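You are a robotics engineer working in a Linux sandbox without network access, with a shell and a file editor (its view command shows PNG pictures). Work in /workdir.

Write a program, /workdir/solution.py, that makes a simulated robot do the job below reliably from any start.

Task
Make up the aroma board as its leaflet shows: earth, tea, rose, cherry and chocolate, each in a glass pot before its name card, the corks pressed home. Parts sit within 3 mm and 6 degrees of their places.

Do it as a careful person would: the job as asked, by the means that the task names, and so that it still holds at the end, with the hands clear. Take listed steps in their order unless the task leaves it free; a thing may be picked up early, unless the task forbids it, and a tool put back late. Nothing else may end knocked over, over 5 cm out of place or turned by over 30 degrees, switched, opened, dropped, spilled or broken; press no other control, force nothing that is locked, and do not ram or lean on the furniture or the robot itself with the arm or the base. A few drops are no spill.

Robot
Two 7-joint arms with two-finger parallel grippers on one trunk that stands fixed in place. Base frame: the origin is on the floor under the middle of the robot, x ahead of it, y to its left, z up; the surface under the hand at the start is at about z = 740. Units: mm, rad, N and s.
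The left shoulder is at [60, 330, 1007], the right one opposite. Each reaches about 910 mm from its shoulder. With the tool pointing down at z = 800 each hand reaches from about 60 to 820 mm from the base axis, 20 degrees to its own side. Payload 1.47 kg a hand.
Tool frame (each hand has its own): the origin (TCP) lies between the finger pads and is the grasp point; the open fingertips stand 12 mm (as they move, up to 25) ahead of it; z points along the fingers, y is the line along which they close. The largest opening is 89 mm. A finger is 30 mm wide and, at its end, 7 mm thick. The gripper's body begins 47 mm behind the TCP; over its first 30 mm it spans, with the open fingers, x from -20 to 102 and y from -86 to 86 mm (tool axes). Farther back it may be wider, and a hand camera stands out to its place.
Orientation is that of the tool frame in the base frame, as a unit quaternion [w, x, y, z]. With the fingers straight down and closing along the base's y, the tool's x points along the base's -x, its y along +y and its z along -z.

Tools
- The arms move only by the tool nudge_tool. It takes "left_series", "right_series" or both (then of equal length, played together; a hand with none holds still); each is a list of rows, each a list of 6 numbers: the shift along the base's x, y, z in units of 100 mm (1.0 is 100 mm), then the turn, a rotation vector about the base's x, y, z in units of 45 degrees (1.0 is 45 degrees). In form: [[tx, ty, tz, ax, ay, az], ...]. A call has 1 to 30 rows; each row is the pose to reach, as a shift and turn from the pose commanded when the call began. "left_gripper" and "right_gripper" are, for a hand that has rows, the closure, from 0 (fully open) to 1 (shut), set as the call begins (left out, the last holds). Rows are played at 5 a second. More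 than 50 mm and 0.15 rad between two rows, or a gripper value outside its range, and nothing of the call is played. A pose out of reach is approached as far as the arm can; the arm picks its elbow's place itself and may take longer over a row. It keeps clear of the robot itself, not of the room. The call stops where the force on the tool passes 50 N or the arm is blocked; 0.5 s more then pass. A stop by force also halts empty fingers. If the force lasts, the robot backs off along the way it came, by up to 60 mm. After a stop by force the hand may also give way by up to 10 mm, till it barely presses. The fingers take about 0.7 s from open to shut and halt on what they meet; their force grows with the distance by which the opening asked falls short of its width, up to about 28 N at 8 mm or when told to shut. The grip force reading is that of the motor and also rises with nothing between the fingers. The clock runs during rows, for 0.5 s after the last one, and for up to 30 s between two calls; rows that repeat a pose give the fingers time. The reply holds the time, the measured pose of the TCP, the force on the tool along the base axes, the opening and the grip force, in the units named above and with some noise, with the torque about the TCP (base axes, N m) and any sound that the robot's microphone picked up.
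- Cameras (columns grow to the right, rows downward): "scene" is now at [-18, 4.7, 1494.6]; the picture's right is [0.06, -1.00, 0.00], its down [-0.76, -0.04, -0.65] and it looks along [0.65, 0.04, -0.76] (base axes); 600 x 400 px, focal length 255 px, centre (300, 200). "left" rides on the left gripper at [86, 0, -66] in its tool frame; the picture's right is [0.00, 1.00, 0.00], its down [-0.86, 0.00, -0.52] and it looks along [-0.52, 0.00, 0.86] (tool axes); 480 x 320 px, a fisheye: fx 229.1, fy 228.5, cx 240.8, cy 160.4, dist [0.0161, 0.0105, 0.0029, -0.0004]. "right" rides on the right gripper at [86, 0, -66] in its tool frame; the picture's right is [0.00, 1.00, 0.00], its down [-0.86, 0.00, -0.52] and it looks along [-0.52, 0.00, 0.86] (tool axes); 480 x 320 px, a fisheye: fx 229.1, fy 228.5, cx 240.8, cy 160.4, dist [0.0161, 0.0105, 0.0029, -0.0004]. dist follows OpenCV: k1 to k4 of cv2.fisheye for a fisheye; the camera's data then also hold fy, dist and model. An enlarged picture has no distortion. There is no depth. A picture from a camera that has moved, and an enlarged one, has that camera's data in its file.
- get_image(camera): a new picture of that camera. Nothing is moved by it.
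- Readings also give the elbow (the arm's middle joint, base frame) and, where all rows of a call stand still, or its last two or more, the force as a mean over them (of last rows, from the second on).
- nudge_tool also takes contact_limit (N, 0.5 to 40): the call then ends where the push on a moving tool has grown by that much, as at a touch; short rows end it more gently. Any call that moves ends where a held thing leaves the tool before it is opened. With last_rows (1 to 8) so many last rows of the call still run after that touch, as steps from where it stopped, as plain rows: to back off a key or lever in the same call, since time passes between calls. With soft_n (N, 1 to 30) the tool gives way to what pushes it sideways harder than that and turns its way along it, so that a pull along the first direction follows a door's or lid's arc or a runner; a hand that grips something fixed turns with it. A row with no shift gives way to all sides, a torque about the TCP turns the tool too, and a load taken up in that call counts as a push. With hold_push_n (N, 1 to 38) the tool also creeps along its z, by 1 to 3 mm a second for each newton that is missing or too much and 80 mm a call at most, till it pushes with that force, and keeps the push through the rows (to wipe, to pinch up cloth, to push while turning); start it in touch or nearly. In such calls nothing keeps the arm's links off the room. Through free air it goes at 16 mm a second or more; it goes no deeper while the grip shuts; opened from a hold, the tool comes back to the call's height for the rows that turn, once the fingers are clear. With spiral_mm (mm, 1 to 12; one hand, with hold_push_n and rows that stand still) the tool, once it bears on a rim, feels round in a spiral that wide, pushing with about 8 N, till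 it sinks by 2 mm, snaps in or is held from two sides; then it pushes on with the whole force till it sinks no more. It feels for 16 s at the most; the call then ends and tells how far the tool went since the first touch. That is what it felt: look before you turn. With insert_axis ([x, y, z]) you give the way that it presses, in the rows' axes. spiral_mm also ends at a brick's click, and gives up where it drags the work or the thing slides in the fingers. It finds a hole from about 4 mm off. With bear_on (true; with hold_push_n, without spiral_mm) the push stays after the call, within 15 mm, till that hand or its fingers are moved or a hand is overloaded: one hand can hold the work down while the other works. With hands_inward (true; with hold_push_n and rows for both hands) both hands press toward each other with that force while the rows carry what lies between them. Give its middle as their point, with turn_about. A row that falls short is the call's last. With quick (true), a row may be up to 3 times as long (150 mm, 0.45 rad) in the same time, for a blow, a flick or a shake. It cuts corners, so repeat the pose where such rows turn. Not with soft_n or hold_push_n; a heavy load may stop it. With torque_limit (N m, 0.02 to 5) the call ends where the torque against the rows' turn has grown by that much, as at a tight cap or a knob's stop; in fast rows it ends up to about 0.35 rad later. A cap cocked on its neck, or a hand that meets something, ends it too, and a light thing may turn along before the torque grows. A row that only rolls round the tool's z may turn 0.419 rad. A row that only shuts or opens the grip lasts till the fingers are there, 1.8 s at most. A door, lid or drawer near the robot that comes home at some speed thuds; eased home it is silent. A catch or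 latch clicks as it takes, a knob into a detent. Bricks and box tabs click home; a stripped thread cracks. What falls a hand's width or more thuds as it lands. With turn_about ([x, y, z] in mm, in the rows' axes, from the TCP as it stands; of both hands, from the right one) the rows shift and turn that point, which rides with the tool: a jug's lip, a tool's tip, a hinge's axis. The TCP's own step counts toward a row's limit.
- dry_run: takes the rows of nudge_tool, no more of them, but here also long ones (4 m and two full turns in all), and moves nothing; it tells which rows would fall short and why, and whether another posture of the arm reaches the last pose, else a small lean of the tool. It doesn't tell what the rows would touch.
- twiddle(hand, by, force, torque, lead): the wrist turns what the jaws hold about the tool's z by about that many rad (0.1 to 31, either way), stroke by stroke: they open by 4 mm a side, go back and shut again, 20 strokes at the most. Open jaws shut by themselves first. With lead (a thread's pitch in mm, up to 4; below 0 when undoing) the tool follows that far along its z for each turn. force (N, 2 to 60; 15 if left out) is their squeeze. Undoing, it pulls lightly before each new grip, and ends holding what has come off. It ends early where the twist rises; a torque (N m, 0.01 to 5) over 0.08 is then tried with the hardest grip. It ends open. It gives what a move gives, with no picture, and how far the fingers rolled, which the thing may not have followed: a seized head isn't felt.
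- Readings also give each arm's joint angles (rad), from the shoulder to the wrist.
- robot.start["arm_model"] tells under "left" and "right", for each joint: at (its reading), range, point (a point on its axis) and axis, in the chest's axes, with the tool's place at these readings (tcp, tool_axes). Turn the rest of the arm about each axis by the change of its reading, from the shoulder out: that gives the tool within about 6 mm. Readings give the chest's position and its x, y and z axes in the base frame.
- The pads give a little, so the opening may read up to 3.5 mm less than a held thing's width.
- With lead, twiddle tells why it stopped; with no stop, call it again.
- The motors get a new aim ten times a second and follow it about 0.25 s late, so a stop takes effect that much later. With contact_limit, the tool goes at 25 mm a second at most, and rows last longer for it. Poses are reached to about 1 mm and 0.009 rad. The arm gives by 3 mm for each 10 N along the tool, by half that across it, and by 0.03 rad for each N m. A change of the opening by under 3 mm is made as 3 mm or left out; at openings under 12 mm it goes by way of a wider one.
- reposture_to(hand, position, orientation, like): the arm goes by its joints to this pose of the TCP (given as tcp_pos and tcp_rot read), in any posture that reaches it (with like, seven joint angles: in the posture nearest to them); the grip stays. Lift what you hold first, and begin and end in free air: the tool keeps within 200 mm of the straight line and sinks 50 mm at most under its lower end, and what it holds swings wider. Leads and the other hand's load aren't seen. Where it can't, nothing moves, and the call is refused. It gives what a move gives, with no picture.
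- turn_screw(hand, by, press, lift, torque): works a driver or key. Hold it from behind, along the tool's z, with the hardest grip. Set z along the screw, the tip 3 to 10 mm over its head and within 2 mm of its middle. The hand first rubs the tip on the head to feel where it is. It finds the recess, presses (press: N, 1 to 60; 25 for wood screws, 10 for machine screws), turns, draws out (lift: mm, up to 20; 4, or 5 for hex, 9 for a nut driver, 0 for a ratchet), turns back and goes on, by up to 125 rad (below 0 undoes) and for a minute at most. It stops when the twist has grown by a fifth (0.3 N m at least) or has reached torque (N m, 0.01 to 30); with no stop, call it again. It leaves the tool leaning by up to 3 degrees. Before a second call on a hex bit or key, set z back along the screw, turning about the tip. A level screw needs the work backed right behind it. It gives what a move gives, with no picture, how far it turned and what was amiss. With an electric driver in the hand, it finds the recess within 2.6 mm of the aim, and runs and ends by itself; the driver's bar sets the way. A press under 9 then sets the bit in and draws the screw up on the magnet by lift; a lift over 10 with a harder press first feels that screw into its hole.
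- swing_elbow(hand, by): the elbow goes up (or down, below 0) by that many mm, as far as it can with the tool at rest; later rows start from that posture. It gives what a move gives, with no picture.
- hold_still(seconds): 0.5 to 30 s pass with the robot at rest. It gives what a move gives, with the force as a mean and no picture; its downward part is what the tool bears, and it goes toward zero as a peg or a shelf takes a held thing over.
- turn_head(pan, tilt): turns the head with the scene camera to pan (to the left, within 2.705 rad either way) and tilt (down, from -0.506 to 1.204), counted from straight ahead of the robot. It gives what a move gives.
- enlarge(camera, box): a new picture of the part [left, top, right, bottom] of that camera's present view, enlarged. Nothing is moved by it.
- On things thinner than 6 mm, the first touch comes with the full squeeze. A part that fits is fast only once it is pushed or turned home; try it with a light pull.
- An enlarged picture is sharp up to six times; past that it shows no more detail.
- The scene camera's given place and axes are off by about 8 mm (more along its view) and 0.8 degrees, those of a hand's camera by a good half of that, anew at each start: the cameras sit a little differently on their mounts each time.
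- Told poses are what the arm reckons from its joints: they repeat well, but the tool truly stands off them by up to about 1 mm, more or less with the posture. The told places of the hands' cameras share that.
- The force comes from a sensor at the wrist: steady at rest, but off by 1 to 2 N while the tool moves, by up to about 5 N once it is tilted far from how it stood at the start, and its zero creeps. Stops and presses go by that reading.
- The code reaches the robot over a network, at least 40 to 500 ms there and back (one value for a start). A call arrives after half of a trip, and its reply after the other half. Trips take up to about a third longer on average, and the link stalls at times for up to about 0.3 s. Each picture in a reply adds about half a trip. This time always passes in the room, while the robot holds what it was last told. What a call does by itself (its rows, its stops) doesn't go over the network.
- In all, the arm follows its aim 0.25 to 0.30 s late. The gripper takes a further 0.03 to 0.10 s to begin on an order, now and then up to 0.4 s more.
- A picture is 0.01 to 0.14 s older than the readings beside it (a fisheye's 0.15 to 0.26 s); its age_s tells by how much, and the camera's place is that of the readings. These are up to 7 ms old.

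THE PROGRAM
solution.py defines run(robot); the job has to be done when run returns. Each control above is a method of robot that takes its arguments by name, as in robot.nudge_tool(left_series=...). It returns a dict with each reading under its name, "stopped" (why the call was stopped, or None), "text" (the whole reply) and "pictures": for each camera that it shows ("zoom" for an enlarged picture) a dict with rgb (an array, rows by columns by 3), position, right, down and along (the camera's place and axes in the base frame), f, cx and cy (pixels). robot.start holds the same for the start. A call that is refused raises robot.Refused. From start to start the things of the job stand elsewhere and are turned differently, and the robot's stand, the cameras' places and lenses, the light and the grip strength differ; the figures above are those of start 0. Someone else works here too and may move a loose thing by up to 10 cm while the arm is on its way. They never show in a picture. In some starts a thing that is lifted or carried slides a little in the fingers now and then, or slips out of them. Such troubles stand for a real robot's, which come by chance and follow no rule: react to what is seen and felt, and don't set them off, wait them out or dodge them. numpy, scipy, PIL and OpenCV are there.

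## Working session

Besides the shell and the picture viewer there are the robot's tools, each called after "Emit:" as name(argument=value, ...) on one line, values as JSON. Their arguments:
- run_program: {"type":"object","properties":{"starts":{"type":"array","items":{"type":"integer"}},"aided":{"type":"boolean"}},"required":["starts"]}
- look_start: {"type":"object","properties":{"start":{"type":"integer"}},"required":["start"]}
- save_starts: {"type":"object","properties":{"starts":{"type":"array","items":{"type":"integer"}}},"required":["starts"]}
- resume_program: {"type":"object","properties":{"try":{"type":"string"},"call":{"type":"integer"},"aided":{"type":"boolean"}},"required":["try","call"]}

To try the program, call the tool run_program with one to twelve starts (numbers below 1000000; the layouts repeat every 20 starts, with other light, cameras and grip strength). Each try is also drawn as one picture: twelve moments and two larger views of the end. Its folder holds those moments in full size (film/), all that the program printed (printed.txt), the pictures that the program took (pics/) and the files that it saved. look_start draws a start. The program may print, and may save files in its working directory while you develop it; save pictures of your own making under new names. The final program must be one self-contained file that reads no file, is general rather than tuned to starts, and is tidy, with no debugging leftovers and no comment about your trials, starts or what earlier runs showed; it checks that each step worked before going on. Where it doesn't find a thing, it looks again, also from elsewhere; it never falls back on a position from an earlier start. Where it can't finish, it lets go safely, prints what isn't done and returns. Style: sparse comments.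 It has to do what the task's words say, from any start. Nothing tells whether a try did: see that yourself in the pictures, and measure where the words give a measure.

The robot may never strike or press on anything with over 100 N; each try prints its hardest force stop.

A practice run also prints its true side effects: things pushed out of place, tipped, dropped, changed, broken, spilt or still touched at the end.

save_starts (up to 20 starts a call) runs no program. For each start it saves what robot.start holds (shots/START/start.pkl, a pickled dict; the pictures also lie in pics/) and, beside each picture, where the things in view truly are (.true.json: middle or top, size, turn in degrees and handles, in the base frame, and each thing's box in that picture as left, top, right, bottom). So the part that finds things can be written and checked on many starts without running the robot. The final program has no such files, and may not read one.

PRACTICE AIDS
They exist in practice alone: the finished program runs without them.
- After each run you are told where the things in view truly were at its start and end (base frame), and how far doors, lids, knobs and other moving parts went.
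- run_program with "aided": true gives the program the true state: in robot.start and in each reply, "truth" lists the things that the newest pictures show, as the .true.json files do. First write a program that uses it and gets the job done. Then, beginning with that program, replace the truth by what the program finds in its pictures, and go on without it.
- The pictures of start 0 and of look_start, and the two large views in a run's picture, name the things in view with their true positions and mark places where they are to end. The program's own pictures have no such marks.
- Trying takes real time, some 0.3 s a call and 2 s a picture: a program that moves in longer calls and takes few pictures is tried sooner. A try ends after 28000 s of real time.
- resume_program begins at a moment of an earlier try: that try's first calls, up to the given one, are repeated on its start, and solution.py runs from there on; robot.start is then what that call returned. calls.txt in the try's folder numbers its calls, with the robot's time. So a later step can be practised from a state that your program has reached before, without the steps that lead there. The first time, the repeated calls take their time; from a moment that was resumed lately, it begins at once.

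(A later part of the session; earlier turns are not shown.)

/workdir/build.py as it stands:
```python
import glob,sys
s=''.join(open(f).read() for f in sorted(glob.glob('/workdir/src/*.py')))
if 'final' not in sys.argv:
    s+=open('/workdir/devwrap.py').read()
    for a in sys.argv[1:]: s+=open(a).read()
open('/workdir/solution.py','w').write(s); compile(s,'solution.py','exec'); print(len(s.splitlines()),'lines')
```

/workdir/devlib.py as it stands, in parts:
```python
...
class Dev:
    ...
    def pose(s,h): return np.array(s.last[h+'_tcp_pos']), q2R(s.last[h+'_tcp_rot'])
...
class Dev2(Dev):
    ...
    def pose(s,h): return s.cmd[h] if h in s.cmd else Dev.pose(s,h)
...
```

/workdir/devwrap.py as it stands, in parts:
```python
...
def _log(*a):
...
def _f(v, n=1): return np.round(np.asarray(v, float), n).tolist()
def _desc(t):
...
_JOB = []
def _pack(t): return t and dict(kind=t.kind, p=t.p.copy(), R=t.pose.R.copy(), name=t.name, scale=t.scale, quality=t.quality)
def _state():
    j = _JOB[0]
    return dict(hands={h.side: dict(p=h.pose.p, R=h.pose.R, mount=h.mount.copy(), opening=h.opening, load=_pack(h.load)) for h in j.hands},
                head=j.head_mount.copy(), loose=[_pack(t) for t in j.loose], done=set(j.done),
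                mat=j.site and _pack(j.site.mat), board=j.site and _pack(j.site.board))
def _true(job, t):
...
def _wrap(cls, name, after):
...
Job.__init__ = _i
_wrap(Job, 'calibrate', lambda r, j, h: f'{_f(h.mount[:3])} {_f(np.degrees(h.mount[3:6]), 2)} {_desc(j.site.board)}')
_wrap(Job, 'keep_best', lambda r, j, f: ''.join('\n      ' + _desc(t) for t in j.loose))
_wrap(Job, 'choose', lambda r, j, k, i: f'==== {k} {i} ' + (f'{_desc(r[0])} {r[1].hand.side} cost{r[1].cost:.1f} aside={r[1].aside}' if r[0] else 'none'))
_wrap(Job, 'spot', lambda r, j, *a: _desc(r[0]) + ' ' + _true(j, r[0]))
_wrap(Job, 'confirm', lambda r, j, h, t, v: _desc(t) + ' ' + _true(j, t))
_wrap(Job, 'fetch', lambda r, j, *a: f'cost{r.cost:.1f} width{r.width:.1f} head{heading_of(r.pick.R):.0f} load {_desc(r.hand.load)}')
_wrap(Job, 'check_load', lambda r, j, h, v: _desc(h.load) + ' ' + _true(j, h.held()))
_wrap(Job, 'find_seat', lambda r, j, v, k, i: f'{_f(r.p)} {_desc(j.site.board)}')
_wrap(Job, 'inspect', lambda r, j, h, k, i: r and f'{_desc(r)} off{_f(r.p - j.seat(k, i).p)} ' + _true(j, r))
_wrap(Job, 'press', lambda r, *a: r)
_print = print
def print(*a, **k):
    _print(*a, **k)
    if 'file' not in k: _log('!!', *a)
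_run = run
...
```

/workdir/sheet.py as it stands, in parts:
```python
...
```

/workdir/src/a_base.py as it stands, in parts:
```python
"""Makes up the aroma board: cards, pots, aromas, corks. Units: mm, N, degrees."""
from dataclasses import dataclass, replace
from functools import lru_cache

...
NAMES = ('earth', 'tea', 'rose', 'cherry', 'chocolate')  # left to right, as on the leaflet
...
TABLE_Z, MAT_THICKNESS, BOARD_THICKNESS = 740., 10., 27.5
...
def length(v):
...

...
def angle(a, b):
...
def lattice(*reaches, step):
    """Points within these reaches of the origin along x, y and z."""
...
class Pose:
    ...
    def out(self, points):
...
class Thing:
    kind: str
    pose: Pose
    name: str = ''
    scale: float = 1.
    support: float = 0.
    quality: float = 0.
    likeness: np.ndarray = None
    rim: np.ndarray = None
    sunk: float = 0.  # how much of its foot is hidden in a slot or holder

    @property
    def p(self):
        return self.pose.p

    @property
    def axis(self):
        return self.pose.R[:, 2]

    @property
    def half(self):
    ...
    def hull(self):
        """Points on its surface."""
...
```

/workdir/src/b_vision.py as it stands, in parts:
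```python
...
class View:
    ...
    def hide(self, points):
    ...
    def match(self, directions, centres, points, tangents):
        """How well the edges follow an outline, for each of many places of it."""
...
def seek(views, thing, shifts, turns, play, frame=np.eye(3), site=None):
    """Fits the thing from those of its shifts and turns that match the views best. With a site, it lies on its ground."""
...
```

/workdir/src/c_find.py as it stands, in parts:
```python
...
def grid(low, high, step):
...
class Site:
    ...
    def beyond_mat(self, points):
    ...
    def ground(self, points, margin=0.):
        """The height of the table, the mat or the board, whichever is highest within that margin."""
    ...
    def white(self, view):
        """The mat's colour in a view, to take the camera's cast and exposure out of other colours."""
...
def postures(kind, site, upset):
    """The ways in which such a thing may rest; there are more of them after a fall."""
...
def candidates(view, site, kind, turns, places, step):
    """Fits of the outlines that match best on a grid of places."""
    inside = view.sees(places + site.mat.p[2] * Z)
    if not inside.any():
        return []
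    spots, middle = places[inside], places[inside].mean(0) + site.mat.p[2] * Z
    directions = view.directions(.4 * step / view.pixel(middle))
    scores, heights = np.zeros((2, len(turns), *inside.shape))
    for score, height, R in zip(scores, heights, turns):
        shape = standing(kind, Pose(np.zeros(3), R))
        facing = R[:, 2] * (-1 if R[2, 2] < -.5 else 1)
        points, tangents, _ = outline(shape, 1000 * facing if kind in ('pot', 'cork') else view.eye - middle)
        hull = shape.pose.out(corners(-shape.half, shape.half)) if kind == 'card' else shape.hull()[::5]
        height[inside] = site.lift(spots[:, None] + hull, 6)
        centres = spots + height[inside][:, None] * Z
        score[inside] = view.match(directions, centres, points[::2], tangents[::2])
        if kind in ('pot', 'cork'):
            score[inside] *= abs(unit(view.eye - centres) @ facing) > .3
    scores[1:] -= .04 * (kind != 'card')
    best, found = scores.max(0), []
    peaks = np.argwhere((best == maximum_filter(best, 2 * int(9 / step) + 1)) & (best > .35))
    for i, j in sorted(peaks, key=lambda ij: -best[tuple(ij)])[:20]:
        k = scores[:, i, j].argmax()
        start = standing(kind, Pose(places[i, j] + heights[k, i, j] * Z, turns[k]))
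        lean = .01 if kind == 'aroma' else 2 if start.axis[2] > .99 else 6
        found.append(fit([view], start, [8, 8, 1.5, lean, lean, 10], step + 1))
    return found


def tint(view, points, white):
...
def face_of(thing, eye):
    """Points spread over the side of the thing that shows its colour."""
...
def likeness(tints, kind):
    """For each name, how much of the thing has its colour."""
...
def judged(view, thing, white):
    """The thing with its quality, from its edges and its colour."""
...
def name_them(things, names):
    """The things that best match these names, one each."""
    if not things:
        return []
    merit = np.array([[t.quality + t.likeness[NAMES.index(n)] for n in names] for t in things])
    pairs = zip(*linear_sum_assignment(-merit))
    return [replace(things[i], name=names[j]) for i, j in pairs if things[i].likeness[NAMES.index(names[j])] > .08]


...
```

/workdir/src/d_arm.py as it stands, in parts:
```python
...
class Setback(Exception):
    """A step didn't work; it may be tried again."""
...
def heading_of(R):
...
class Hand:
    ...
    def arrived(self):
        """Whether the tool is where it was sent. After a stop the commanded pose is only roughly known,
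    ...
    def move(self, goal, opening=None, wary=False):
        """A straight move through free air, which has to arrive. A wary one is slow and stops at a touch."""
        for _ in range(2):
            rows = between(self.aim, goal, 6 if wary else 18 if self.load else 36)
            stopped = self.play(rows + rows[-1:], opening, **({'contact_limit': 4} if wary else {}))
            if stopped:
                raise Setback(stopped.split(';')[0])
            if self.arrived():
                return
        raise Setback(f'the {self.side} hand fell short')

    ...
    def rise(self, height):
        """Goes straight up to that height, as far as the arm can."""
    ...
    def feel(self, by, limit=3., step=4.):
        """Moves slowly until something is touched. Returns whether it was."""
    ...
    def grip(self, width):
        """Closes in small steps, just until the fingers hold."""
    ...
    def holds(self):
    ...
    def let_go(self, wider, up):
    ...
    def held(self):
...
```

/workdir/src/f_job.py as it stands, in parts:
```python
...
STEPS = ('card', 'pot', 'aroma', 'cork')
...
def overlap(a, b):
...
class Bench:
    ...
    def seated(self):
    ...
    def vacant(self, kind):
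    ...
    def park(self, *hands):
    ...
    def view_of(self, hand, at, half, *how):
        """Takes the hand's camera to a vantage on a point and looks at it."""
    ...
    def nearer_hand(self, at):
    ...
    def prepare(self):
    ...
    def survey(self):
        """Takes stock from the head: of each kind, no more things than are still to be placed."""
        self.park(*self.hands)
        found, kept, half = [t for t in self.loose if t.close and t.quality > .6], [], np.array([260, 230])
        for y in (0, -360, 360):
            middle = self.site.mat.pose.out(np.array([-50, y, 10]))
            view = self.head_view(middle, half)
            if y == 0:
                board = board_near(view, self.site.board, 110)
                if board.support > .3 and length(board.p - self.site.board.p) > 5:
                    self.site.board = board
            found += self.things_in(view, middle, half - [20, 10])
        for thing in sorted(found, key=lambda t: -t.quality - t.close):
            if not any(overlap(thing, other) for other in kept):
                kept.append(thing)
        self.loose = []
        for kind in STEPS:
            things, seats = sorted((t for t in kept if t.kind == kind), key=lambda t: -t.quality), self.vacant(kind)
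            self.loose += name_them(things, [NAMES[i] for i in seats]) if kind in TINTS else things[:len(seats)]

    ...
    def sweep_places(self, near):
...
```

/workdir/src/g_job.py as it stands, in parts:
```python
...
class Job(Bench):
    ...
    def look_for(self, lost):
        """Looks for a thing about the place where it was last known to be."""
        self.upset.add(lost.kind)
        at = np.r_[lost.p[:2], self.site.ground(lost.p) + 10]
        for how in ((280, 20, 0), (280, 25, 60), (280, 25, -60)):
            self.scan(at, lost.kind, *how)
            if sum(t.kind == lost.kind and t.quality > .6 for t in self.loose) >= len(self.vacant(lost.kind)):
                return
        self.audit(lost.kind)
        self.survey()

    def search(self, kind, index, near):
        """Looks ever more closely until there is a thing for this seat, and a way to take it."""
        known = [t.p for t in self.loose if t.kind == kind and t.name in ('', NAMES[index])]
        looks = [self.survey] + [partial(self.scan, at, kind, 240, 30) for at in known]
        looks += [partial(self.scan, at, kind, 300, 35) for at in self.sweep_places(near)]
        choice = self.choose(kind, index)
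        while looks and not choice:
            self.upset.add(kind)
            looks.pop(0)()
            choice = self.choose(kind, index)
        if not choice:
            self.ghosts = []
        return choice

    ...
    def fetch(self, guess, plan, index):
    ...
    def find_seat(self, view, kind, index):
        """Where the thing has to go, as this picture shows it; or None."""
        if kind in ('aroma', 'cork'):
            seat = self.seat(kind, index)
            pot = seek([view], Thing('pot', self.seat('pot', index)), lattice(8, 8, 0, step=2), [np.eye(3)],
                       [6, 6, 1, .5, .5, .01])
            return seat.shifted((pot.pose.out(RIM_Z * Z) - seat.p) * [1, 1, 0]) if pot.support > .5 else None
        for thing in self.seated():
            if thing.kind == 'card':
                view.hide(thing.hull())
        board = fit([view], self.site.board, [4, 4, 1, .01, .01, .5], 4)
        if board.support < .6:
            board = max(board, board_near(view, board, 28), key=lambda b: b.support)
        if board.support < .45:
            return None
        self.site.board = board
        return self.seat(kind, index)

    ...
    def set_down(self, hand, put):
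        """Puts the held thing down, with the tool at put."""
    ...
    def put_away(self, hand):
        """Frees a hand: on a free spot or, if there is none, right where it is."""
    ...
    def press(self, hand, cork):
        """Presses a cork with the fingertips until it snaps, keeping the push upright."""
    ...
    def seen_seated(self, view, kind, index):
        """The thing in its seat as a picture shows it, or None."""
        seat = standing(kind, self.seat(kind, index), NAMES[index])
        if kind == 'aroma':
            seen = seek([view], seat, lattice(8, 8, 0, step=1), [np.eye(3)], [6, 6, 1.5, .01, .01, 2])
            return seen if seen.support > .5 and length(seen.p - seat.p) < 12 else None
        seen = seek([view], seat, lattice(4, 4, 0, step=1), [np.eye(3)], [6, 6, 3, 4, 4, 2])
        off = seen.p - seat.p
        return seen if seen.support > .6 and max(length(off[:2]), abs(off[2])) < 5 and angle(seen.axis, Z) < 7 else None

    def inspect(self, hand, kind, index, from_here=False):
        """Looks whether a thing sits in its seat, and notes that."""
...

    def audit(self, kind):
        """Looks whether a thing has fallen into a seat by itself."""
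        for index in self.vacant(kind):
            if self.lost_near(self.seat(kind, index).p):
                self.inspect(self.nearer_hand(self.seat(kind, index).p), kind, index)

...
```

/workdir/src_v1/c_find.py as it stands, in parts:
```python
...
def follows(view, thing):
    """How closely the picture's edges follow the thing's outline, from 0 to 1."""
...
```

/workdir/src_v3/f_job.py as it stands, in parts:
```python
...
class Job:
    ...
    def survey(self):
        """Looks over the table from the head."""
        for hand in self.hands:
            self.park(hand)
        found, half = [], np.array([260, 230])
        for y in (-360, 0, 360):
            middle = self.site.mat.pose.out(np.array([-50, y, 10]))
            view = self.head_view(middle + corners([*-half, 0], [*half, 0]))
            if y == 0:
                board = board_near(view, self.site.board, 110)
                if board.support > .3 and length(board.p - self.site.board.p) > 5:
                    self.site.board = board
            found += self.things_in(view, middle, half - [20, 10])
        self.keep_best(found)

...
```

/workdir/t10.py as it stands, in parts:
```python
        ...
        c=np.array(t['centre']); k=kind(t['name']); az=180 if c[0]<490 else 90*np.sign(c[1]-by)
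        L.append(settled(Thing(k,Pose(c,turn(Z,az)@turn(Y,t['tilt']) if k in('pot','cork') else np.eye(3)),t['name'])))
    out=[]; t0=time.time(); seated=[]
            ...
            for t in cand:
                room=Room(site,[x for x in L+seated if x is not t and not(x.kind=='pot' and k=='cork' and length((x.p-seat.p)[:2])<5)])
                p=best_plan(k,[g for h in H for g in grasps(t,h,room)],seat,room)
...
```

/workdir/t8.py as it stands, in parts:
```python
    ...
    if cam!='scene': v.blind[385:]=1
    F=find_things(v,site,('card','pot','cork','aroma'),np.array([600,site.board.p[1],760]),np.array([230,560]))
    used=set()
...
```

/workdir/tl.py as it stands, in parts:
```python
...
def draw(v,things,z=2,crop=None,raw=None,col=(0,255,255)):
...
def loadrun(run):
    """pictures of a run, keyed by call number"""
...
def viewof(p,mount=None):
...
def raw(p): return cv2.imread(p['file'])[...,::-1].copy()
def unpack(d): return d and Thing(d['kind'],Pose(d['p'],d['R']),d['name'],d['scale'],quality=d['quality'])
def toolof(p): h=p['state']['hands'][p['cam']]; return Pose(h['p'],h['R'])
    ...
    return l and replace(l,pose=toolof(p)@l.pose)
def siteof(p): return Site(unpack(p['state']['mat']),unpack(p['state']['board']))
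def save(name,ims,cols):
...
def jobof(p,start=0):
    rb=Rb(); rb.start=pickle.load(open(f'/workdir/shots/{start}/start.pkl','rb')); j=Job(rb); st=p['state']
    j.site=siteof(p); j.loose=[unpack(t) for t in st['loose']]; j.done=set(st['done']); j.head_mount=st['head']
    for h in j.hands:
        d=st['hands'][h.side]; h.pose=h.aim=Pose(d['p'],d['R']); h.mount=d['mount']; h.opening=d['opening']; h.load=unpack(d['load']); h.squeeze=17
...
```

```bash
cd /workdir && python - <<'E'
def sub(f,a,b):
    s=open(f).read(); assert s.count(a)==1,(f,a,s.count(a)); open(f,'w').write(s.replace(a,b))
A,C,D,F,G='src/a_base.py','src/c_find.py','src/d_arm.py','src/f_job.py','src/g_job.py'
sub(A,"from dataclasses import dataclass, replace\nfrom functools import lru_cache","from contextlib import contextmanager, suppress\nfrom dataclasses import dataclass, replace\nfrom functools import lru_cache, partial")
sub(A,"    sunk: float = 0.  # how much of its foot is hidden in a slot or holder\n","    sunk: float = 0.  # how much of its foot is hidden in a slot or holder\n    close: bool = False  # whether a hand's camera has seen it\n    tries: int = 0\n")
sub(C,'''    pairs = zip(*linear_sum_assignment(-merit))
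    return [replace(things[i], name=names[j]) for i, j in pairs if things[i].likeness[NAMES.index(names[j])] > .08]''',
'''    pairs = [(things[i], names[j]) for i, j in zip(*linear_sum_assignment(-merit))]
    for thing, name in pairs:
        thing.name = name
    return [thing for thing, name in pairs if thing.likeness[NAMES.index(name)] > .08]''')
sub(D,'''            if stopped:
                raise Setback(stopped.split(';')[0])
            if self.arrived():''','''            if self.load and not self.holds():
                raise Setback(f'the {self.load.kind} has slipped out')
            if stopped:
                raise Setback(stopped.split(';')[0])
            if self.arrived():''')
sub(F,"        found, kept, half = [t for t in self.loose if t.close and t.quality > .6], [], np.array([260, 230])\n","        found, half = [], np.array([260, 230])\n")
sub(F,'''        for thing in sorted(found, key=lambda t: -t.quality - t.close):
            if not any(overlap(thing, other) for other in kept):
                kept.append(thing)
''','''        kept = [replace(t, quality=min(t.quality, max([.62] + [f.quality for f in found if overlap(f, t)])))
                for t in self.loose if t.close]
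        for thing in sorted(found, key=lambda t: -t.quality):
            if not any(overlap(thing, other) for other in kept):
                kept.append(thing)
''')
s=open(G).read().replace('balked','tries')
s=s.replace('''        self.audit(lost.kind)
        self.survey()
''','''        for index in self.vacant(lost.kind):
            seat = self.seat(lost.kind, index)
            if length((seat.p - at)[:2]) < 100 and lost.name in ('', NAMES[index]):
                self.inspect(self.nearer_hand(seat.p), lost.kind, index)
        self.survey()
''').replace('''    def search(self, kind, index, near):''','''    def search(self, kind, index):''')
s=s.replace('''        looks += [partial(self.scan, at, kind, 300, 35) for at in self.sweep_places(near)]''','''        looks += [partial(self.scan, at, kind, 300, 35) for at in self.sweep_places(self.seat(kind, index).p)]''')
s=s.replace('''        seen = seek([view], seat, lattice(4, 4, 0, step=1), [np.eye(3)], [6, 6, 3, 4, 4, 2])''','''        for thing in self.seated():
            if kind == 'card' and thing.kind != 'card':
                view.hide(thing.hull())
        seen = seek([view], seat, lattice(4, 4, 0, step=1), [np.eye(3)], [6, 6, 3, 4, 4, 2])''')
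s=s[:s.index('    def audit(')]+'''    def review(self):
        """Looks at every card and cork once more."""
        for index in range(len(NAMES)):
            at = self.seat('cork', index).p + 25 * X
            hand = self.nearer_hand(at)
            with self.trying(f'{NAMES[index]}, last look'):
                view = self.view_of(hand, at, 100, 210, 42)
                for kind in ('cork', 'card'):
                    if (kind, index) in self.done and not self.seen_seated(view, kind, index):
                        self.inspect(hand, kind, index)

    def undone(self):
        missing = [f'{NAMES[i]} {kind}' for kind in STEPS for i in self.vacant(kind)]
        return missing + [f'pressing the {NAMES[i]} cork' for i in self.unpressed()]

    def unpressed(self):
        return [i for kind, i in sorted(self.done) if kind == 'cork' and i not in self.pressed]

    # ------------------------------------------------------------ the whole

    @contextmanager
    def trying(self, what):
        """After a setback: notes what has been lost and brings the hands up into free air."""
        try:
            yield
        except (Setback, self.robot.Refused) as setback:
            print(f'{what}: {setback}')
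            for hand in self.hands:
                if hand.load and not hand.holds():
                    self.lost, hand.load = hand.held(), None
                hand.rise(TABLE_Z + 140)

    def put_in(self, hand, index):
        kind = hand.load.kind
        (self.drop_in if kind == 'aroma' else self.insert)(hand, index)
        self.lost = hand.held()
        hand.let_go(8, 40)
        seen = self.inspect(hand, kind, index, from_here=kind != 'aroma')
        if not seen:
            raise Setback(f'the {kind} is not seated')
        self.lost = None
        if kind == 'cork':
            self.pressed.discard(index)
            if self.press(hand, seen):
                self.pressed.add(index)

    def place(self, kind, index):
        """Fills one seat. A thing that twice fails to go in is put down and taken anew."""
        refusals = 0
        for _ in range(7):
            with self.trying(f'{NAMES[index]} {kind}'):
                hand = next((hand for hand in self.hands if hand.load), None)
                if self.lost:
                    lost, self.lost = self.lost, None
                    self.look_for(lost)
                if (kind, index) in self.done:
                    break
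                if not hand:
                    choice = self.search(kind, index)
                    if not choice:
                        print(f'{NAMES[index]} {kind}: none is within reach')
                        break
                    plan, refusals = self.fetch(*choice, index), 0
                    hand = plan.hand
                    if plan.aside:
                        self.set_down(hand, plan.put)
                if hand.load:
                    refusals += 1
                    self.put_in(hand, index) if refusals < 3 else self.put_away(hand)
        self.free_hands()

    def free_hands(self):
        for hand in self.hands:
            with self.trying('putting down'):
                if hand.load:
                    self.put_away(hand)
            with self.trying('letting go'):
                if hand.load:
                    hand.feel(-120 * Z)
                    self.lost = hand.held()
                    hand.let_go(10, 50)

    def press_rest(self):
        for hand in self.hands:
            for index in self.unpressed():
                with self.trying(f'pressing the {NAMES[index]} cork'):
                    cork, hand.snapped = self.inspect(hand, 'cork', index), False
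                    if cork and self.press(hand, cork):
                        self.pressed.add(index)

    def make_up(self):
        for _ in range(3):
            with self.trying('getting ready'):
                self.prepare()
                break
        else:
            return
        for _ in range(2):
            for before, kind in zip((None, None, 'pot', 'aroma'), STEPS):
                for index in 2 * self.vacant(kind):
                    if index in self.vacant(kind) and (before is None or (before, index) in self.done):
                        self.place(kind, index)
                if kind != 'cork':
                    with self.trying('taking stock'):
                        self.survey()
            self.press_rest()
            self.review()
            if not self.undone():
                break


def run(robot):
    job = Job(robot)
    try:
        job.make_up()
    finally:
        job.free_hands()
        with job.trying('clearing the hands'):
            job.park(*job.hands)
        print('Not done: ' + ', '.join(job.undone()) if job.undone() else 'The aroma board is made up.')
'''
open(G,'w').write(s)
s=open('devwrap.py').read()
a,b=s.index("_wrap(Job, 'calibrate'"),s.index('_print = print')
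s=s[:a]+'''_wrap(Job, 'calibrate', lambda r, j, h: f'{_f(h.mount[:3])} {_f(np.degrees(h.mount[3:6]), 2)} {_desc(j.site.board)}')
_wrap(Job, 'survey', lambda r, j: ''.join('\\n      ' + _desc(t) for t in j.loose))
_wrap(Job, 'scan', lambda r, j, at, k, *a: f'{_f(at)} ' + ''.join('\\n      ' + _desc(t) for t in j.loose if t.kind == k))
_wrap(Job, 'choose', lambda r, j, k, i: f'==== {k} {i} ' + (f'{_desc(r[0])} {r[1].hand.side} cost{r[1].cost:.1f} aside={r[1].aside}' if r else 'none'))
_wrap(Job, 'spot', lambda r, j, *a: _desc(r[0]) + ' ' + _true(j, r[0]))
_wrap(Job, 'confirm', lambda r, j, h, t, v: _desc(t) + ' ' + _true(j, t))
_wrap(Job, 'fetch', lambda r, j, *a: f'cost{r.cost:.1f} width{r.width:.1f} head{heading_of(r.pick.R):.0f} aside={r.aside} L{np.degrees(np.arctan2(r.grip.R[0, 2], -r.grip.R[2, 2])):.0f} load {_desc(r.hand.load)}')
_wrap(Job, 'check_load', lambda r, j, h, v: _desc(h.load) + ' ' + _true(j, h.held()))
_wrap(Job, 'find_seat', lambda r, j, v, k, i: r and f'{_f(r.p)} {_desc(j.site.board)}')
_wrap(Job, 'seen_seated', lambda r, j, v, k, i: r and f'{_desc(r)} off{_f(r.p - j.seat(k, i).p)} ' + _true(j, r))
_wrap(Job, 'press', lambda r, *a: r)
'''+s[b:]
s=s.replace("name=t.name, scale=t.scale, quality=t.quality)","name=t.name, scale=t.scale, quality=t.quality, sunk=t.sunk, close=t.close, likeness=t.likeness)")
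s=s.replace("done=set(j.done),","done=set(j.done), upset=set(j.upset), holders=[(h.p, h.R) for h in j.site.holders] if j.site else [],")
open('devwrap.py','w').write(s)
s=open('tl.py').read()
s=s.replace("d['scale'],quality=d['quality'])","d['scale'],quality=d['quality'],sunk=d.get('sunk',0),close=d.get('close',False),likeness=d.get('likeness'))")
s=s.replace("unpack(p['state']['board']))","unpack(p['state']['board']),tuple(Pose(*h) for h in p['state'].get('holders',[])))")
s=s.replace("j.head_mount=st['head']","j.head_mount=st['head']; j.upset=set(st.get('upset',()))")
open('tl.py','w').write(s)
s=open('t8.py').read().replace("np.array([230,560]))","np.array([230,560]),())"); open('t8.py','w').write(s)
s=open('t10.py').read().replace("else np.eye(3)),t['name'])))","else np.eye(3)),t['name'],sunk=16*(k=='card'))))").replace("if x is not t and not(x.kind=='pot' and k=='cork' and length((x.p-seat.p)[:2])<5)]","if x is not t]"); open('t10.py','w').write(s)
E
python build.py && (python t10.py > t10.out 2>&1 &) ; python t8.py; cat t10.out
```

```text
1824 lines
MISS 1 scene small glass pot [770. 280. 776.] 0
false 1 scene pot  [563.66  67.07 803.13] 1 0.66
false 1 scene pot  [563.38 133.69 803.18] 1 0.65
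false 1 scene pot  [563.53  66.93 803.19] 2 0.66
1 corks [((543, -285), 1, 0.96), ((627, -254), 1, 0.94), ((635, -352), 1, 0.9), ((759, -266), 1, 0.85), ((539, -370), 1, 0.83)]
false 2 scene pot  [565.33  67.27 802.49] 1 0.67
false 2 scene pot  [564.94 133.86 802.49] 1 0.65
false 2 scene pot  [565.45 -66.39 802.64] 2 0.61
false 2 scene pot  [565.39   0.37 802.5 ] 1 0.61
false 2 scene pot  [ 560.86 -127.27  804.16] 95 0.56
false 2 scene pot  [565.4   67.37 802.48] 1 0.67
false 2 scene pot  [565.49 -66.39 802.61] 2 0.62
false 2 scene pot  [565.38   0.45 802.5 ] 1 0.61
2 corks [((505, -316), 0, 1.0), ((630, -255), 0, 0.95), ((705, -359), 0, 0.84), ((437, -130), 1, 0.82), ((780, -304), 1, 0.76)]
false 2 left card rose [757.61 185.47 788.86] 0 0.59
false 2 right card tea [ 757.79 -187.67  788.87] 1 0.58
false 3 scene pot  [565.04 132.86 803.17] 1 0.67
false 3 scene pot  [564.3  -64.83 803.16] 1 0.61
false 3 scene pot  [ 566.67 -133.65  803.07] 2 0.56
3 corks [((628, -255), 0, 0.99), ((716, -289), 0, 0.96), ((461, -178), 17, 0.96), ((657, -383), 1, 0.86), ((568, -403), 18, 0.83)]
false 3 left pot  [606.32 129.07 806.41] 26 0.57
false 4 scene pot  [565.25  63.66 803.01] 2 0.68
false 4 scene pot  [565.28  -3.22 803.05] 2 0.64
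false 4 scene pot  [565.06 130.45 802.65] 1 0.63
false 4 scene pot  [565.3   -3.21 803.01] 1 0.63
4 corks [((473, -101), 35, 1.03), ((506, -182), 1, 1.02), ((643, -217), 0, 1.0), ((675, -283), 0, 0.99), ((754, -348), 20, 0.78)]
false 4 left card rose [754.49 179.2  789.33] 1 0.66
false 5 scene pot  [564.62  66.84 802.66] 2 0.67
false 5 scene pot  [564.62 133.73 802.35] 2 0.64
false 5 scene pot  [565.09  -0.22 802.08] 5 0.6
false 5 scene pot  [ 564.71 -133.76  802.71] 2 0.69
false 5 scene pot  [564.56 -66.94 802.75] 2 0.62
5 corks [((547, -334), 1, 0.99), ((591, -238), 1, 0.98), ((469, -236), 34, 0.95), ((768, -255), 0, 0.9)]
false 5 left card rose [754.41 180.21 788.98] 1 0.61
false 7 scene pot  [564.84  -6.96 803.19] 2 0.63
7 corks [((627, -156), 1, 0.98), ((438, -15), 1, 0.9), ((566, -308), 1, 0.86), ((793, -177), 0, 0.76)]
MISS 7 right tea name card [756. -60. 790.] 0
false 8 scene pot  [564.24  -7.44 803.17] 4 0.63
false 8 scene pot  [563.15 -73.41 803.29] 1 0.64
false 8 scene pot  [564.13  -7.38 803.19] 4 0.63
8 corks [((615, -227), 1, 0.98), ((766, -169), 0, 0.93), ((569, -320), 1, 0.82), ((691, -284), 0, 0.79)]
false 8 left card rose [755.32 187.4  789.96] 0 0.58
false 8 right card tea [ 751.69 -186.58  789.95] 1 0.56
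false 9 scene pot  [564.82 147.82 803.79] 0 0.65
false 9 scene pot  [564.57 -52.08 803.75] 0 0.56
false 9 scene pot  [ 564.37 -121.14  803.97] 2 0.69
false 9 scene pot  [564.28 -54.41 803.92] 2 0.63
9 corks [((600, -431), 1, 0.95), ((715, -515), 0, 0.94), ((429, -176), 1, 0.87), ((640, -570), 1, 0.83), ((552, -617), 1, 0.78)]
16 corks [((630, -353), 0, 0.95), ((750, -325), 0, 0.95), ((747, -439), 0, 0.94), ((445, -157), 1, 0.85), ((553, -512), 1, 0.75)]
false 16 right card tea [ 739.29 -204.36  790.02] 1 0.58
MISS 16 right tea name card [ 756. -260.  790.] 0
false 17 scene pot  [565.29  66.43 802.99] 2 0.67
false 17 scene pot  [565.14 133.31 802.96] 1 0.67
false 17 scene pot  [564.78 -67.24 803.06] 2 0.65
false 17 scene pot  [565.12  -0.41 803.03] 2 0.63
false 17 scene pot  [ 564.88 -134.29  802.92] 1 0.7
false 17 scene pot  [565.29  66.55 802.93] 1 0.68
false 17 scene pot  [564.91 -67.34 803.02] 2 0.65
false 17 scene pot  [565.18  -0.35 802.97] 1 0.64
false 17 scene pot  [565.55 131.95 802.9 ] 1 0.62
17 corks [((604, -259), 1, 0.93), ((706, -281), 1, 0.93), ((455, -66), 1, 0.87), ((587, -401), 20, 0.69), ((686, -398), 22, 0.66)]
false 17 left card rose [757.14 185.8  789.32] 0 0.57
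('aroma', False) 38 [0.64 0.68 0.82 0.94]
('aroma', True) 62 [0.5  0.58 0.79 0.92]
('card', False) 1 [0.5 0.5 0.5 0.5]
('card', True) 70 [0.64 0.74 0.91 1.  ]
('cork', False) 4 [1.03 1.03 1.05 1.07]
('cork', True) 12 [0.75 0.83 0.89 1.03]
('false', 'card') 31 [0.45 0.46 0.52 0.66]
('false', 'pot') 100 [0.45 0.48 0.54 0.7 ]
('like', 'aroma', 'cherry') 24 [0.38 0.42 0.48 0.54]
('like', 'aroma', 'chocolate') 14 [0.26 0.37 0.45 0.62]
('like', 'aroma', 'earth') 21 [0.72 0.74 0.8  0.97]
('like', 'aroma', 'rose') 18 [0.42 0.51 0.6  0.74]
('like', 'aroma', 'tea') 23 [0.7  0.71 0.75 0.92]
('like', 'card', 'cherry') 16 [0.4  0.47 0.55 0.62]
('like', 'card', 'chocolate') 14 [0.51 0.52 0.56 0.65]
('like', 'card', 'earth') 20 [0.49 0.51 0.56 0.65]
('like', 'card', 'rose') 10 [0.69 0.71 0.74 0.83]
('like', 'card', 'tea') 11 [0.07 0.48 0.56 0.63]
('pot', False) 48 [0.68 0.99 1.08 1.09]
('pot', True) 51 [0.51 0.67 0.86 1.05]
2.6519719272851945
0 50 l0/35 r4/35 l3/30 r3/35 l3/35 | l0/15 l0/15 l0/15 l1/25 l1/15 | l1/0 l1/0 l1/10 r2/10 r7/0 | r3/20 r2/20 r2/20 r2/20 r1/20 | 5
1 0 l1/35 r3/30 l3/30 r3/30 l4/35 | l0/25 l0/15 l0/25 l1/15 l2/25 | l1/0 l3/0 l1/0 r1/0 r5/0 | r2/20 r1/10 r1/10 r1/10 r1/10 | 6
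2 0 l1/35 r3/30 l3/30 r3/30 l4/35 | l0/15 l0/15 l0/15 l2/15 l2/25 | l1/0 l2/0 r0/10 r1/0 l7/30 | l1/10 l1/10 l1/10 l1/20 r1/0 | 5
3 0 l1/35 r3/30 l3/30 r3/30 l4/35 | l0/15 l0/15 l0/25 r1/15 l2/15 | r3/10 l1/0 r1/0 l2/10 l4/10 | l1/10 l1/10 l1/10 l1/20 l2/20 | 4
4 50 l0/35 r4/35 l3/30 r3/35 l3/35 | l0/15 l0/15 r0/25 l1/25 l2/25 | l1/0 l1/0 r1/10 l1/0 l7/0 | l1/10 l1/10 l1/10 l1/10 l1/20 | 4
5 0 l1/35 r3/30 l3/30 r3/30 l4/35 | l0/15 l0/15 l0/25 r1/25 l2/15 | l1/0 l2/0 r1/10 l2/0 r2/0 | l1/10 l1/10 l1/10 l2/20 l2/20 | 4
6 50 l0/35 r4/35 l3/30 r3/35 l3/35 | l0/15 l0/15 l0/25 r0/15 l2/25 | l2/0 l2/0 l0/10 r4/30 l7/30 | l1/20 r1/20 r1/10 r1/10 r1/10 | 6
7 100 l0/35 l4/35 l3/30 l3/35 l3/30 | l0/15 l0/25 l0/25 l1/5 l2/25 | l1/0 l1/0 l0/0 l1/0 r3/0 | l1/10 l1/10 l1/10 l1/10 r1/10 | 4
8 100 l0/35 l4/35 l3/30 l3/35 l3/30 | l0/15 l0/25 r1/25 l1/5 l2/25 | l2/0 l1/0 l1/0 l1/0 r2/0 | l1/10 l1/10 l1/10 l1/10 r1/10 | 6
9 -200 r0/30 r3/30 r3/35 r2/30 r3/30 | r0/15 r0/25 r0/25 r2/35 r3/35 | r1/0 r1/0 r1/0 r1/0 r2/0 | l1/20 l1/20 r1/0 r1/0 r1/0 | 4
10 0 l1/35 r3/30 l3/30 r3/30 l4/35 | l0/15 l0/15 l0/25 l2/15 l2/25 | l2/10 l2/0 l1/10 r1/0 r2/0 | r2/10 r1/10 r1/10 r1/10 r1/0 | 4
11 0 l1/35 r3/30 l3/30 r3/30 l4/35 | l0/15 l0/15 l0/25 r1/25 l2/15 | l2/10 l1/0 l3/30 r4/30 r4/20 | l2/20 l2/20 r1/10 r1/0 r1/0 | 5
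12 0 l1/35 r3/30 l3/30 r3/30 l4/35 | l0/15 l0/25 l0/25 r1/25 l2/25 | l1/0 l1/0 l0/10 r1/0 r2/0 | l1/20 l1/20 r1/10 r1/10 r1/10 | 4
13 -100 r1/35 r3/30 l3/35 r3/30 r3/35 | l0/15 l0/25 r0/15 r0/25 l4/35 | r4/30 r2/0 r1/0 r1/0 r6/0 | r1/10 r1/10 r1/10 r1/10 r1/10 | 5
14 0 l1/35 r3/30 l3/30 r3/30 l4/35 | l0/15 l0/15 l0/25 r1/25 l2/25 | l0/0 r5/30 r0/10 r1/0 r2/0 | l1/10 l1/10 l2/10 l2/20 l2/20 | 5
15 100 l0/35 l4/35 l3/30 l3/35 l3/30 | l0/15 l0/15 l0/25 l0/25 r1/25 | l1/0 l6/0 l0/10 l5/0 r2/0 | l1/20 l1/20 l1/20 l1/20 r1/10 | 5
16 -100 r1/35 r3/30 l3/35 r3/30 r3/35 | l0/15 l0/15 r0/15 l1/25 l2/35 | l1/0 r1/0 r1/0 r1/0 r7/0 | r2/20 r2/20 r2/20 r2/20 r2/20 | 5
17 0 l1/35 r3/30 l3/30 r3/30 l4/35 | l0/15 l0/15 l0/25 l1/15 -- | l1/0 l6/20 r1/0 r1/0 r2/0 | l1/20 l1/20 r1/10 r1/10 r1/10 | 6
18 0 l1/35 r3/30 l3/30 r3/30 l4/35 | l0/15 l0/15 r0/15 l1/25 l1/15 | l2/20 l2/0 r1/10 r1/0 r3/10 | r2/20 r1/10 r1/10 r1/10 r1/10 | 4
19 0 l1/35 r3/30 l3/30 r3/30 l4/35 | l0/15 l1/15 l0/15 r1/15 l2/15 | l1/0 r5/30 l3/20 l2/10 r2/0 | l1/20 r1/10 r1/10 r1/10 r1/0 | 5
```

```bash
cd /workdir && python - <<'E'
def sub(f,a,b):
    s=open(f).read(); assert s.count(a)==1,(f,a,s.count(a)); open(f,'w').write(s.replace(a,b))
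C='src/c_find.py'
sub(C,'''        score[inside] = view.match(directions, centres, points[::2], tangents[::2])
''','''        afloat = centres[:, 2] + hull[:, 2].min() - site.ground(spots)
        score[inside] = view.match(directions, centres, points[::2], tangents[::2]) * (afloat < 4)
''')
E
cat > w5.py <<'E'
from tl import *
ims=[]
for s in (5,7,8):
    R=loadrun(f'012_start{s}'); n=[n for n,p in R.items() if 'survey' in p['who']][0]; p=R[n]; j,_=jobof(p); v=viewof(p); site=j.site
    mid=site.mat.pose.out(np.array([-50,-360,10])); half=np.array([240,220])
    places=grid(mid[:2]-half,mid[:2]+half,4); white=site.white(v)
    F=[judged(v,t,white) for t in candidates(v,site,'cork',postures('cork',site,False),places,4)]
    for t in F[:9]: print(s,t.p,round(angle(t.axis,Z)),round(t.support,2),round(t.quality,2),round(follows(v,t),2),np.median(tint(v,face_of(t,v.eye),white),0),round(site.beyond_mat(t.p)))
    ims.append(draw(v,[t for t in F if t.quality>.4],1,None,raw(p)))
save('a.png',ims,2)
E
python w5.py
```

```text
5 [ 546.28 -333.29  761.21] 1 0.86 1.0 0.91 [ 0.41 -0.5   0.44] -50
5 [ 591.18 -237.19  761.11] 1 0.81 0.98 0.89 [ 0.41 -0.5   0.45] -113
5 [ 469.28 -234.63  759.18] 34 0.64 0.96 0.88 [ 0.42 -0.51  0.34] 9
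5 [ 768.   -254.15  761.45] 0 0.97 0.9 0.82 [ 0.41 -0.5   0.42] -41
5 [ 589.28 -138.25  788.53] 1 0.68 0.0 0.73 [ 0.41 -0.14 -0.52] -111
5 [ 724.51 -154.29  764.55] 26 0.42 0.0 0.31 [ 0.28 -0.34  0.03] -84
5 [ 797.36 -167.34  764.49] 14 0.38 0.0 0.41 [-0.09 -0.42 -0.29] -11
5 [ 811.05 -166.08  755.23] 17 0.39 0.0 0.33 [-0.05 -0.42 -0.25] 2
5 [ 747.33 -158.67  761.56] 1 0.46 0.0 0.38 [-0.22 -0.58 -0.6 ] -61
7 [ 629.87 -154.91  761.54] 1 0.95 0.99 0.9 [ 0.42 -0.5   0.46] -130
7 [590.95 -42.39 788.95] 0 0.74 0.0 0.76 [ 0.42 -0.13 -0.56] -111
7 [ 568.6  -306.78  751.5 ] 1 0.89 0.88 0.8 [ 0.43 -0.51  0.43] 22
7 [ 796.7  -175.97  761.59] 1 0.92 0.8 0.72 [ 0.43 -0.5   0.42] -13
7 [726.6  -59.77 764.75] 28 0.48 0.0 0.29 [ 0.28 -0.34 -0.13] -83
7 [795.28 -57.84 766.01] 34 0.34 0.0 0.3 [-0.15 -0.47 -0.46] -15
7 [ 816.24 -180.22  754.94] 21 0.5 0.59 0.53 [ 0.43 -0.49  0.41] 7
7 [805.55 -64.26 758.05] 35 0.26 0.0 0.34 [-0.16 -0.53 -0.54] -4
7 [421.85 -68.5  754.86] 23 0.35 0.0 0.38 [ 0.38 -0.27 -0.02] 58
8 [ 616.12 -226.19  761.43] 1 0.85 1.0 0.9 [ 0.31 -0.42  0.38] -58
8 [588.61 -41.93 788.76] 1 0.71 0.0 0.74 [ 0.41 -0.14 -0.56] -110
8 [ 767.22 -167.75  761.61] 0 0.93 0.94 0.85 [ 0.32 -0.43  0.37] -41
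8 [ 569.91 -318.98  751.49] 1 0.89 0.82 0.74 [ 0.33 -0.44  0.37] 35
8 [ 692.35 -282.89  761.66] 0 0.88 0.78 0.71 [ 0.33 -0.44  0.37] -1
8 [727.23 -60.36 764.75] 22 0.46 0.0 0.41 [ 0.25 -0.34 -0.11] -81
8 [795.39 -66.02 764.87] 15 0.35 0.0 0.43 [-0.1  -0.45 -0.42] -13
8 [746.55 -59.73 761.84] 1 0.4 0.0 0.5 [-0.21 -0.55 -0.73] -62
8 [ 433.53 -119.24  751.52] 0 0.27 0.0 0.36 [ 0.34 -0.26 -0.04] 45
(800, 1200, 3)
```

View /workdir/v/a.png

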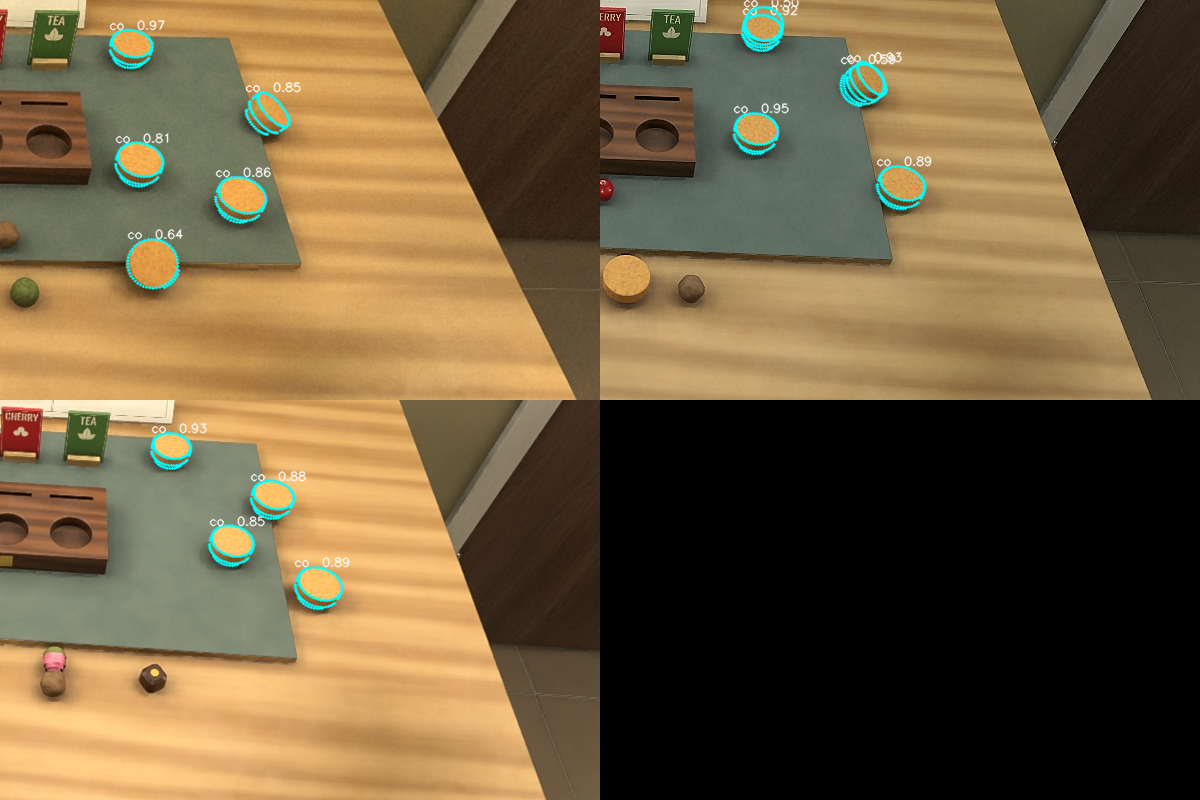

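```bash
cd /workdir && python t8.py | grep -v "^('like" ; cat > dropper.py <<'E'


# ---- development only: lose things on purpose while carrying, to exercise the recovery
import random as _rnd
_DROP = dict(kinds=('card',), only=('card',), share=1., count=5)
_rng = _rnd.Random()
_left = {}
_fetch0 = Job.fetch
def _fetch(j, guess, plan, index):
    r = _fetch0(j, guess, plan, index)
    key = (guess.kind, index)
    if guess.kind in _DROP['kinds'] and key not in _left and _rng.random() < _DROP['share']:
        seat = j.seat(guess.kind, index).p
        _left[key] = 0; r.hand._drop = _rng.uniform(0, 1) * (30 + length((r.hand.held().p - seat)[:2]))
    return r
Job.fetch = _fetch
_play0 = Hand.play
def _play(h, poses, opening=None, **o):
    d = getattr(h, '_drop', None)
    if d is not None and h.load:
        run_ = np.cumsum(length(np.diff([h.aim.p] + [p.p for p in poses], axis=0)))
        k = int((run_ < d).sum())
        if k < len(poses):
            h._drop = None
            if k: _play0(h, poses[:k], None, **o)
            _log('  * DROP at', _desc(h.held()))
            _play0(h, (poses[k:] + poses[-1:] * 3)[:4], h.opening + 7)
            return 'the held thing left the tool'
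        h._drop = d - run_[-1]
    return _play0(h, poses, opening, **o)
Hand.play = _play
_run1 = run
def run(robot):
    global STEPS_ONLY
    _rng.seed(int(abs(robot.start['left_tcp_pos'][0]) * 10) + _DROP.get('seed', 0))
    place0 = Job.place
    Job.place = lambda j, kind, i: place0(j, kind, i) if kind in _DROP['only'] else None
    if 'cork' not in _DROP['only']: Job.review = lambda j: j.done.update((k, i) for k in STEPS for i in range(5)) or j.pressed.update(range(5))
    _run1(robot)
E
python build.py dropper.py
```

```text
MISS 1 scene small glass pot [770. 280. 776.] 0
1 corks [((543, -285), 1, 0.96), ((627, -254), 1, 0.94), ((635, -352), 1, 0.9), ((759, -266), 1, 0.85), ((539, -370), 1, 0.83)]
false 2 scene pot  [ 560.86 -127.27  804.16] 95 0.56
2 corks [((505, -316), 0, 1.0), ((630, -255), 0, 0.95), ((705, -359), 0, 0.84), ((437, -130), 1, 0.82), ((780, -304), 1, 0.76)]
false 2 left card rose [757.61 185.47 788.86] 0 0.59
false 2 right card tea [ 757.79 -187.67  788.87] 1 0.58
false 3 scene pot  [ 569.95 -130.9   801.44] 12 0.6
3 corks [((628, -255), 0, 0.99), ((716, -289), 0, 0.96), ((461, -178), 17, 0.96), ((657, -383), 1, 0.86), ((568, -403), 18, 0.83)]
false 3 left pot  [606.32 129.07 806.41] 26 0.57
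4 corks [((473, -101), 35, 1.03), ((506, -182), 1, 1.02), ((643, -217), 0, 1.0), ((675, -283), 0, 0.99), ((754, -348), 20, 0.78)]
false 4 left card rose [754.49 179.2  789.33] 1 0.66
5 corks [((547, -334), 1, 0.99), ((591, -238), 1, 0.98), ((469, -236), 34, 0.95), ((768, -255), 0, 0.9)]
false 5 left card rose [754.41 180.21 788.98] 1 0.61
7 corks [((627, -156), 1, 0.98), ((438, -15), 1, 0.9), ((566, -308), 1, 0.86), ((793, -177), 0, 0.76)]
MISS 7 right tea name card [756. -60. 790.] 0
8 corks [((615, -227), 1, 0.98), ((766, -169), 0, 0.93), ((569, -320), 1, 0.82), ((691, -284), 1, 0.79)]
false 8 left card rose [755.32 187.4  789.96] 0 0.58
false 8 right card tea [ 751.69 -186.58  789.95] 1 0.56
9 corks [((600, -431), 1, 0.95), ((715, -515), 0, 0.94), ((429, -176), 1, 0.87), ((640, -570), 1, 0.83), ((552, -617), 1, 0.78)]
16 corks [((630, -353), 0, 0.95), ((750, -325), 0, 0.95), ((747, -439), 0, 0.94), ((445, -157), 1, 0.85), ((553, -512), 1, 0.75)]
false 16 right card tea [ 739.29 -204.36  790.02] 1 0.58
MISS 16 right tea name card [ 756. -260.  790.] 0
17 corks [((604, -259), 1, 0.93), ((706, -281), 1, 0.93), ((455, -66), 1, 0.87), ((587, -401), 20, 0.69), ((686, -398), 22, 0.66)]
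false 17 left card rose [757.14 185.8  789.32] 0 0.57
('aroma', False) 38 [0.64 0.68 0.82 0.94]
('aroma', True) 62 [0.5  0.58 0.79 0.92]
('card', False) 1 [0.5 0.5 0.5 0.5]
('card', True) 70 [0.64 0.74 0.91 1.  ]
('cork', False) 4 [1.03 1.03 1.05 1.07]
('cork', True) 12 [0.75 0.83 0.89 1.03]
('false', 'card') 31 [0.45 0.46 0.52 0.66]
('false', 'pot') 75 [0.45 0.46 0.51 0.6 ]
('pot', False) 48 [0.68 0.99 1.08 1.09]
('pot', True) 51 [0.51 0.67 0.86 1.05]
2.512020465731621
1864 lines
```

```bash
cd /workdir && cat > w6.py <<'E'
from tl import *
class Fake:
    def __init__(s,pics): s.pics=pics
for s in range(12):
    R=loadrun(f'012_start{s}'); ns=[n for n,p in R.items() if 'survey' in p['who']][:3]; j,_=jobof(R[ns[0]]); j.loose=[]
    order=iter([ns[1],ns[0],ns[2]]); j.head_view=lambda m,h: viewof(R[next(order)]); j.park=lambda *a:None
    t0=time.time(); j.survey()
    print(s,round(time.time()-t0),' | '.join(k+' '+' '.join(f'{t.quality:.2f}'+(f'/{angle(t.axis,Z):.0f}' if angle(t.axis,Z)>7 else '') for t in j.loose if t.kind==k) for k in STEPS))
E
python w6.py
```

```text
0 12 card 0.99 0.96 0.94 0.91 0.85 | pot 1.02 1.00 0.90 0.83 0.68 | aroma 0.95 0.82 0.77 0.76 0.75 | cork 0.97 0.96 0.95 0.95 0.82
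1 11 card 0.97 0.90 0.90 0.88 0.73 | pot 1.00 0.99 0.79/18 0.71 0.62 | aroma 0.90 0.87 0.83 0.76 0.70 | cork 0.99 0.97 0.93 0.87 0.87
2 11 card 0.99 0.93 0.93 0.92 0.83 | pot 1.04 1.00 0.94 0.92 0.70/19 | aroma 0.89 0.83 0.73 0.71 0.46 | cork 1.01 0.97 0.90 0.85 0.80
3 11 card 1.00 0.95 0.93 0.87 0.76 | pot 0.98 0.97 0.93 0.91 0.81 | aroma 0.86 0.85 0.82 0.79 0.57 | cork 0.98 0.98 0.93/33 0.88 0.85/18
4 11 card 0.97 0.92 0.90 0.86 0.73 | pot 0.97 0.95 0.81 0.72/23 0.71 | aroma 0.87 0.78 0.77 0.73 0.63 | cork 1.03/35 1.03 1.01 0.99 0.79/20
5 10 card 0.94 0.91 0.88 0.86 0.71 | pot 0.94 0.92 0.83 0.76 0.74 | aroma 0.91 0.84 0.79 0.78 0.75 | cork 1.00 0.98 0.96/34 0.90 0.69/30
6 12 card 0.98 0.93 0.91 0.88 0.83 | pot 1.04 0.97 0.95 0.82/19 0.79 | aroma 0.93 0.84 0.80 0.76 0.70 | cork 0.99 0.98 0.94 0.93 0.87
7 12 card 0.97 0.95 0.91 0.90 0.78 | pot 1.05 0.96 0.80/20 0.77 0.74 | aroma 0.88 0.86 0.82 0.81 0.80 | cork 0.99 0.93 0.88 0.80 0.69/33
8 12 card 0.95 0.92 0.90 0.90 0.85 | pot 1.06 0.93 0.81/13 0.70 0.60/17 | aroma 0.91 0.87 0.82 0.72 0.49 | cork 1.03 1.00 0.94 0.82 0.78
9 11 card 0.96 0.93 0.92 0.90 0.70 | pot 1.00 0.89 0.85 0.73 0.62 | aroma 0.88 0.75 0.74 0.59 0.57 | cork 0.96 0.94 0.89 0.85 0.82
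10 12 card 0.94 0.93 0.88 0.88 0.71 | pot 1.03 0.82 0.75 0.74 0.73/19 | aroma 0.91 0.87 0.84 0.77 0.53 | cork 0.98 0.96/24 0.91 0.89 0.86
11 11 card 0.95 0.92 0.92 0.88 0.74 | pot 1.05/19 1.01 0.93 0.85 0.81 | aroma 0.86 0.85 0.79 0.71 0.70 | cork 1.02 1.00 0.92 0.91 0.78/23
```

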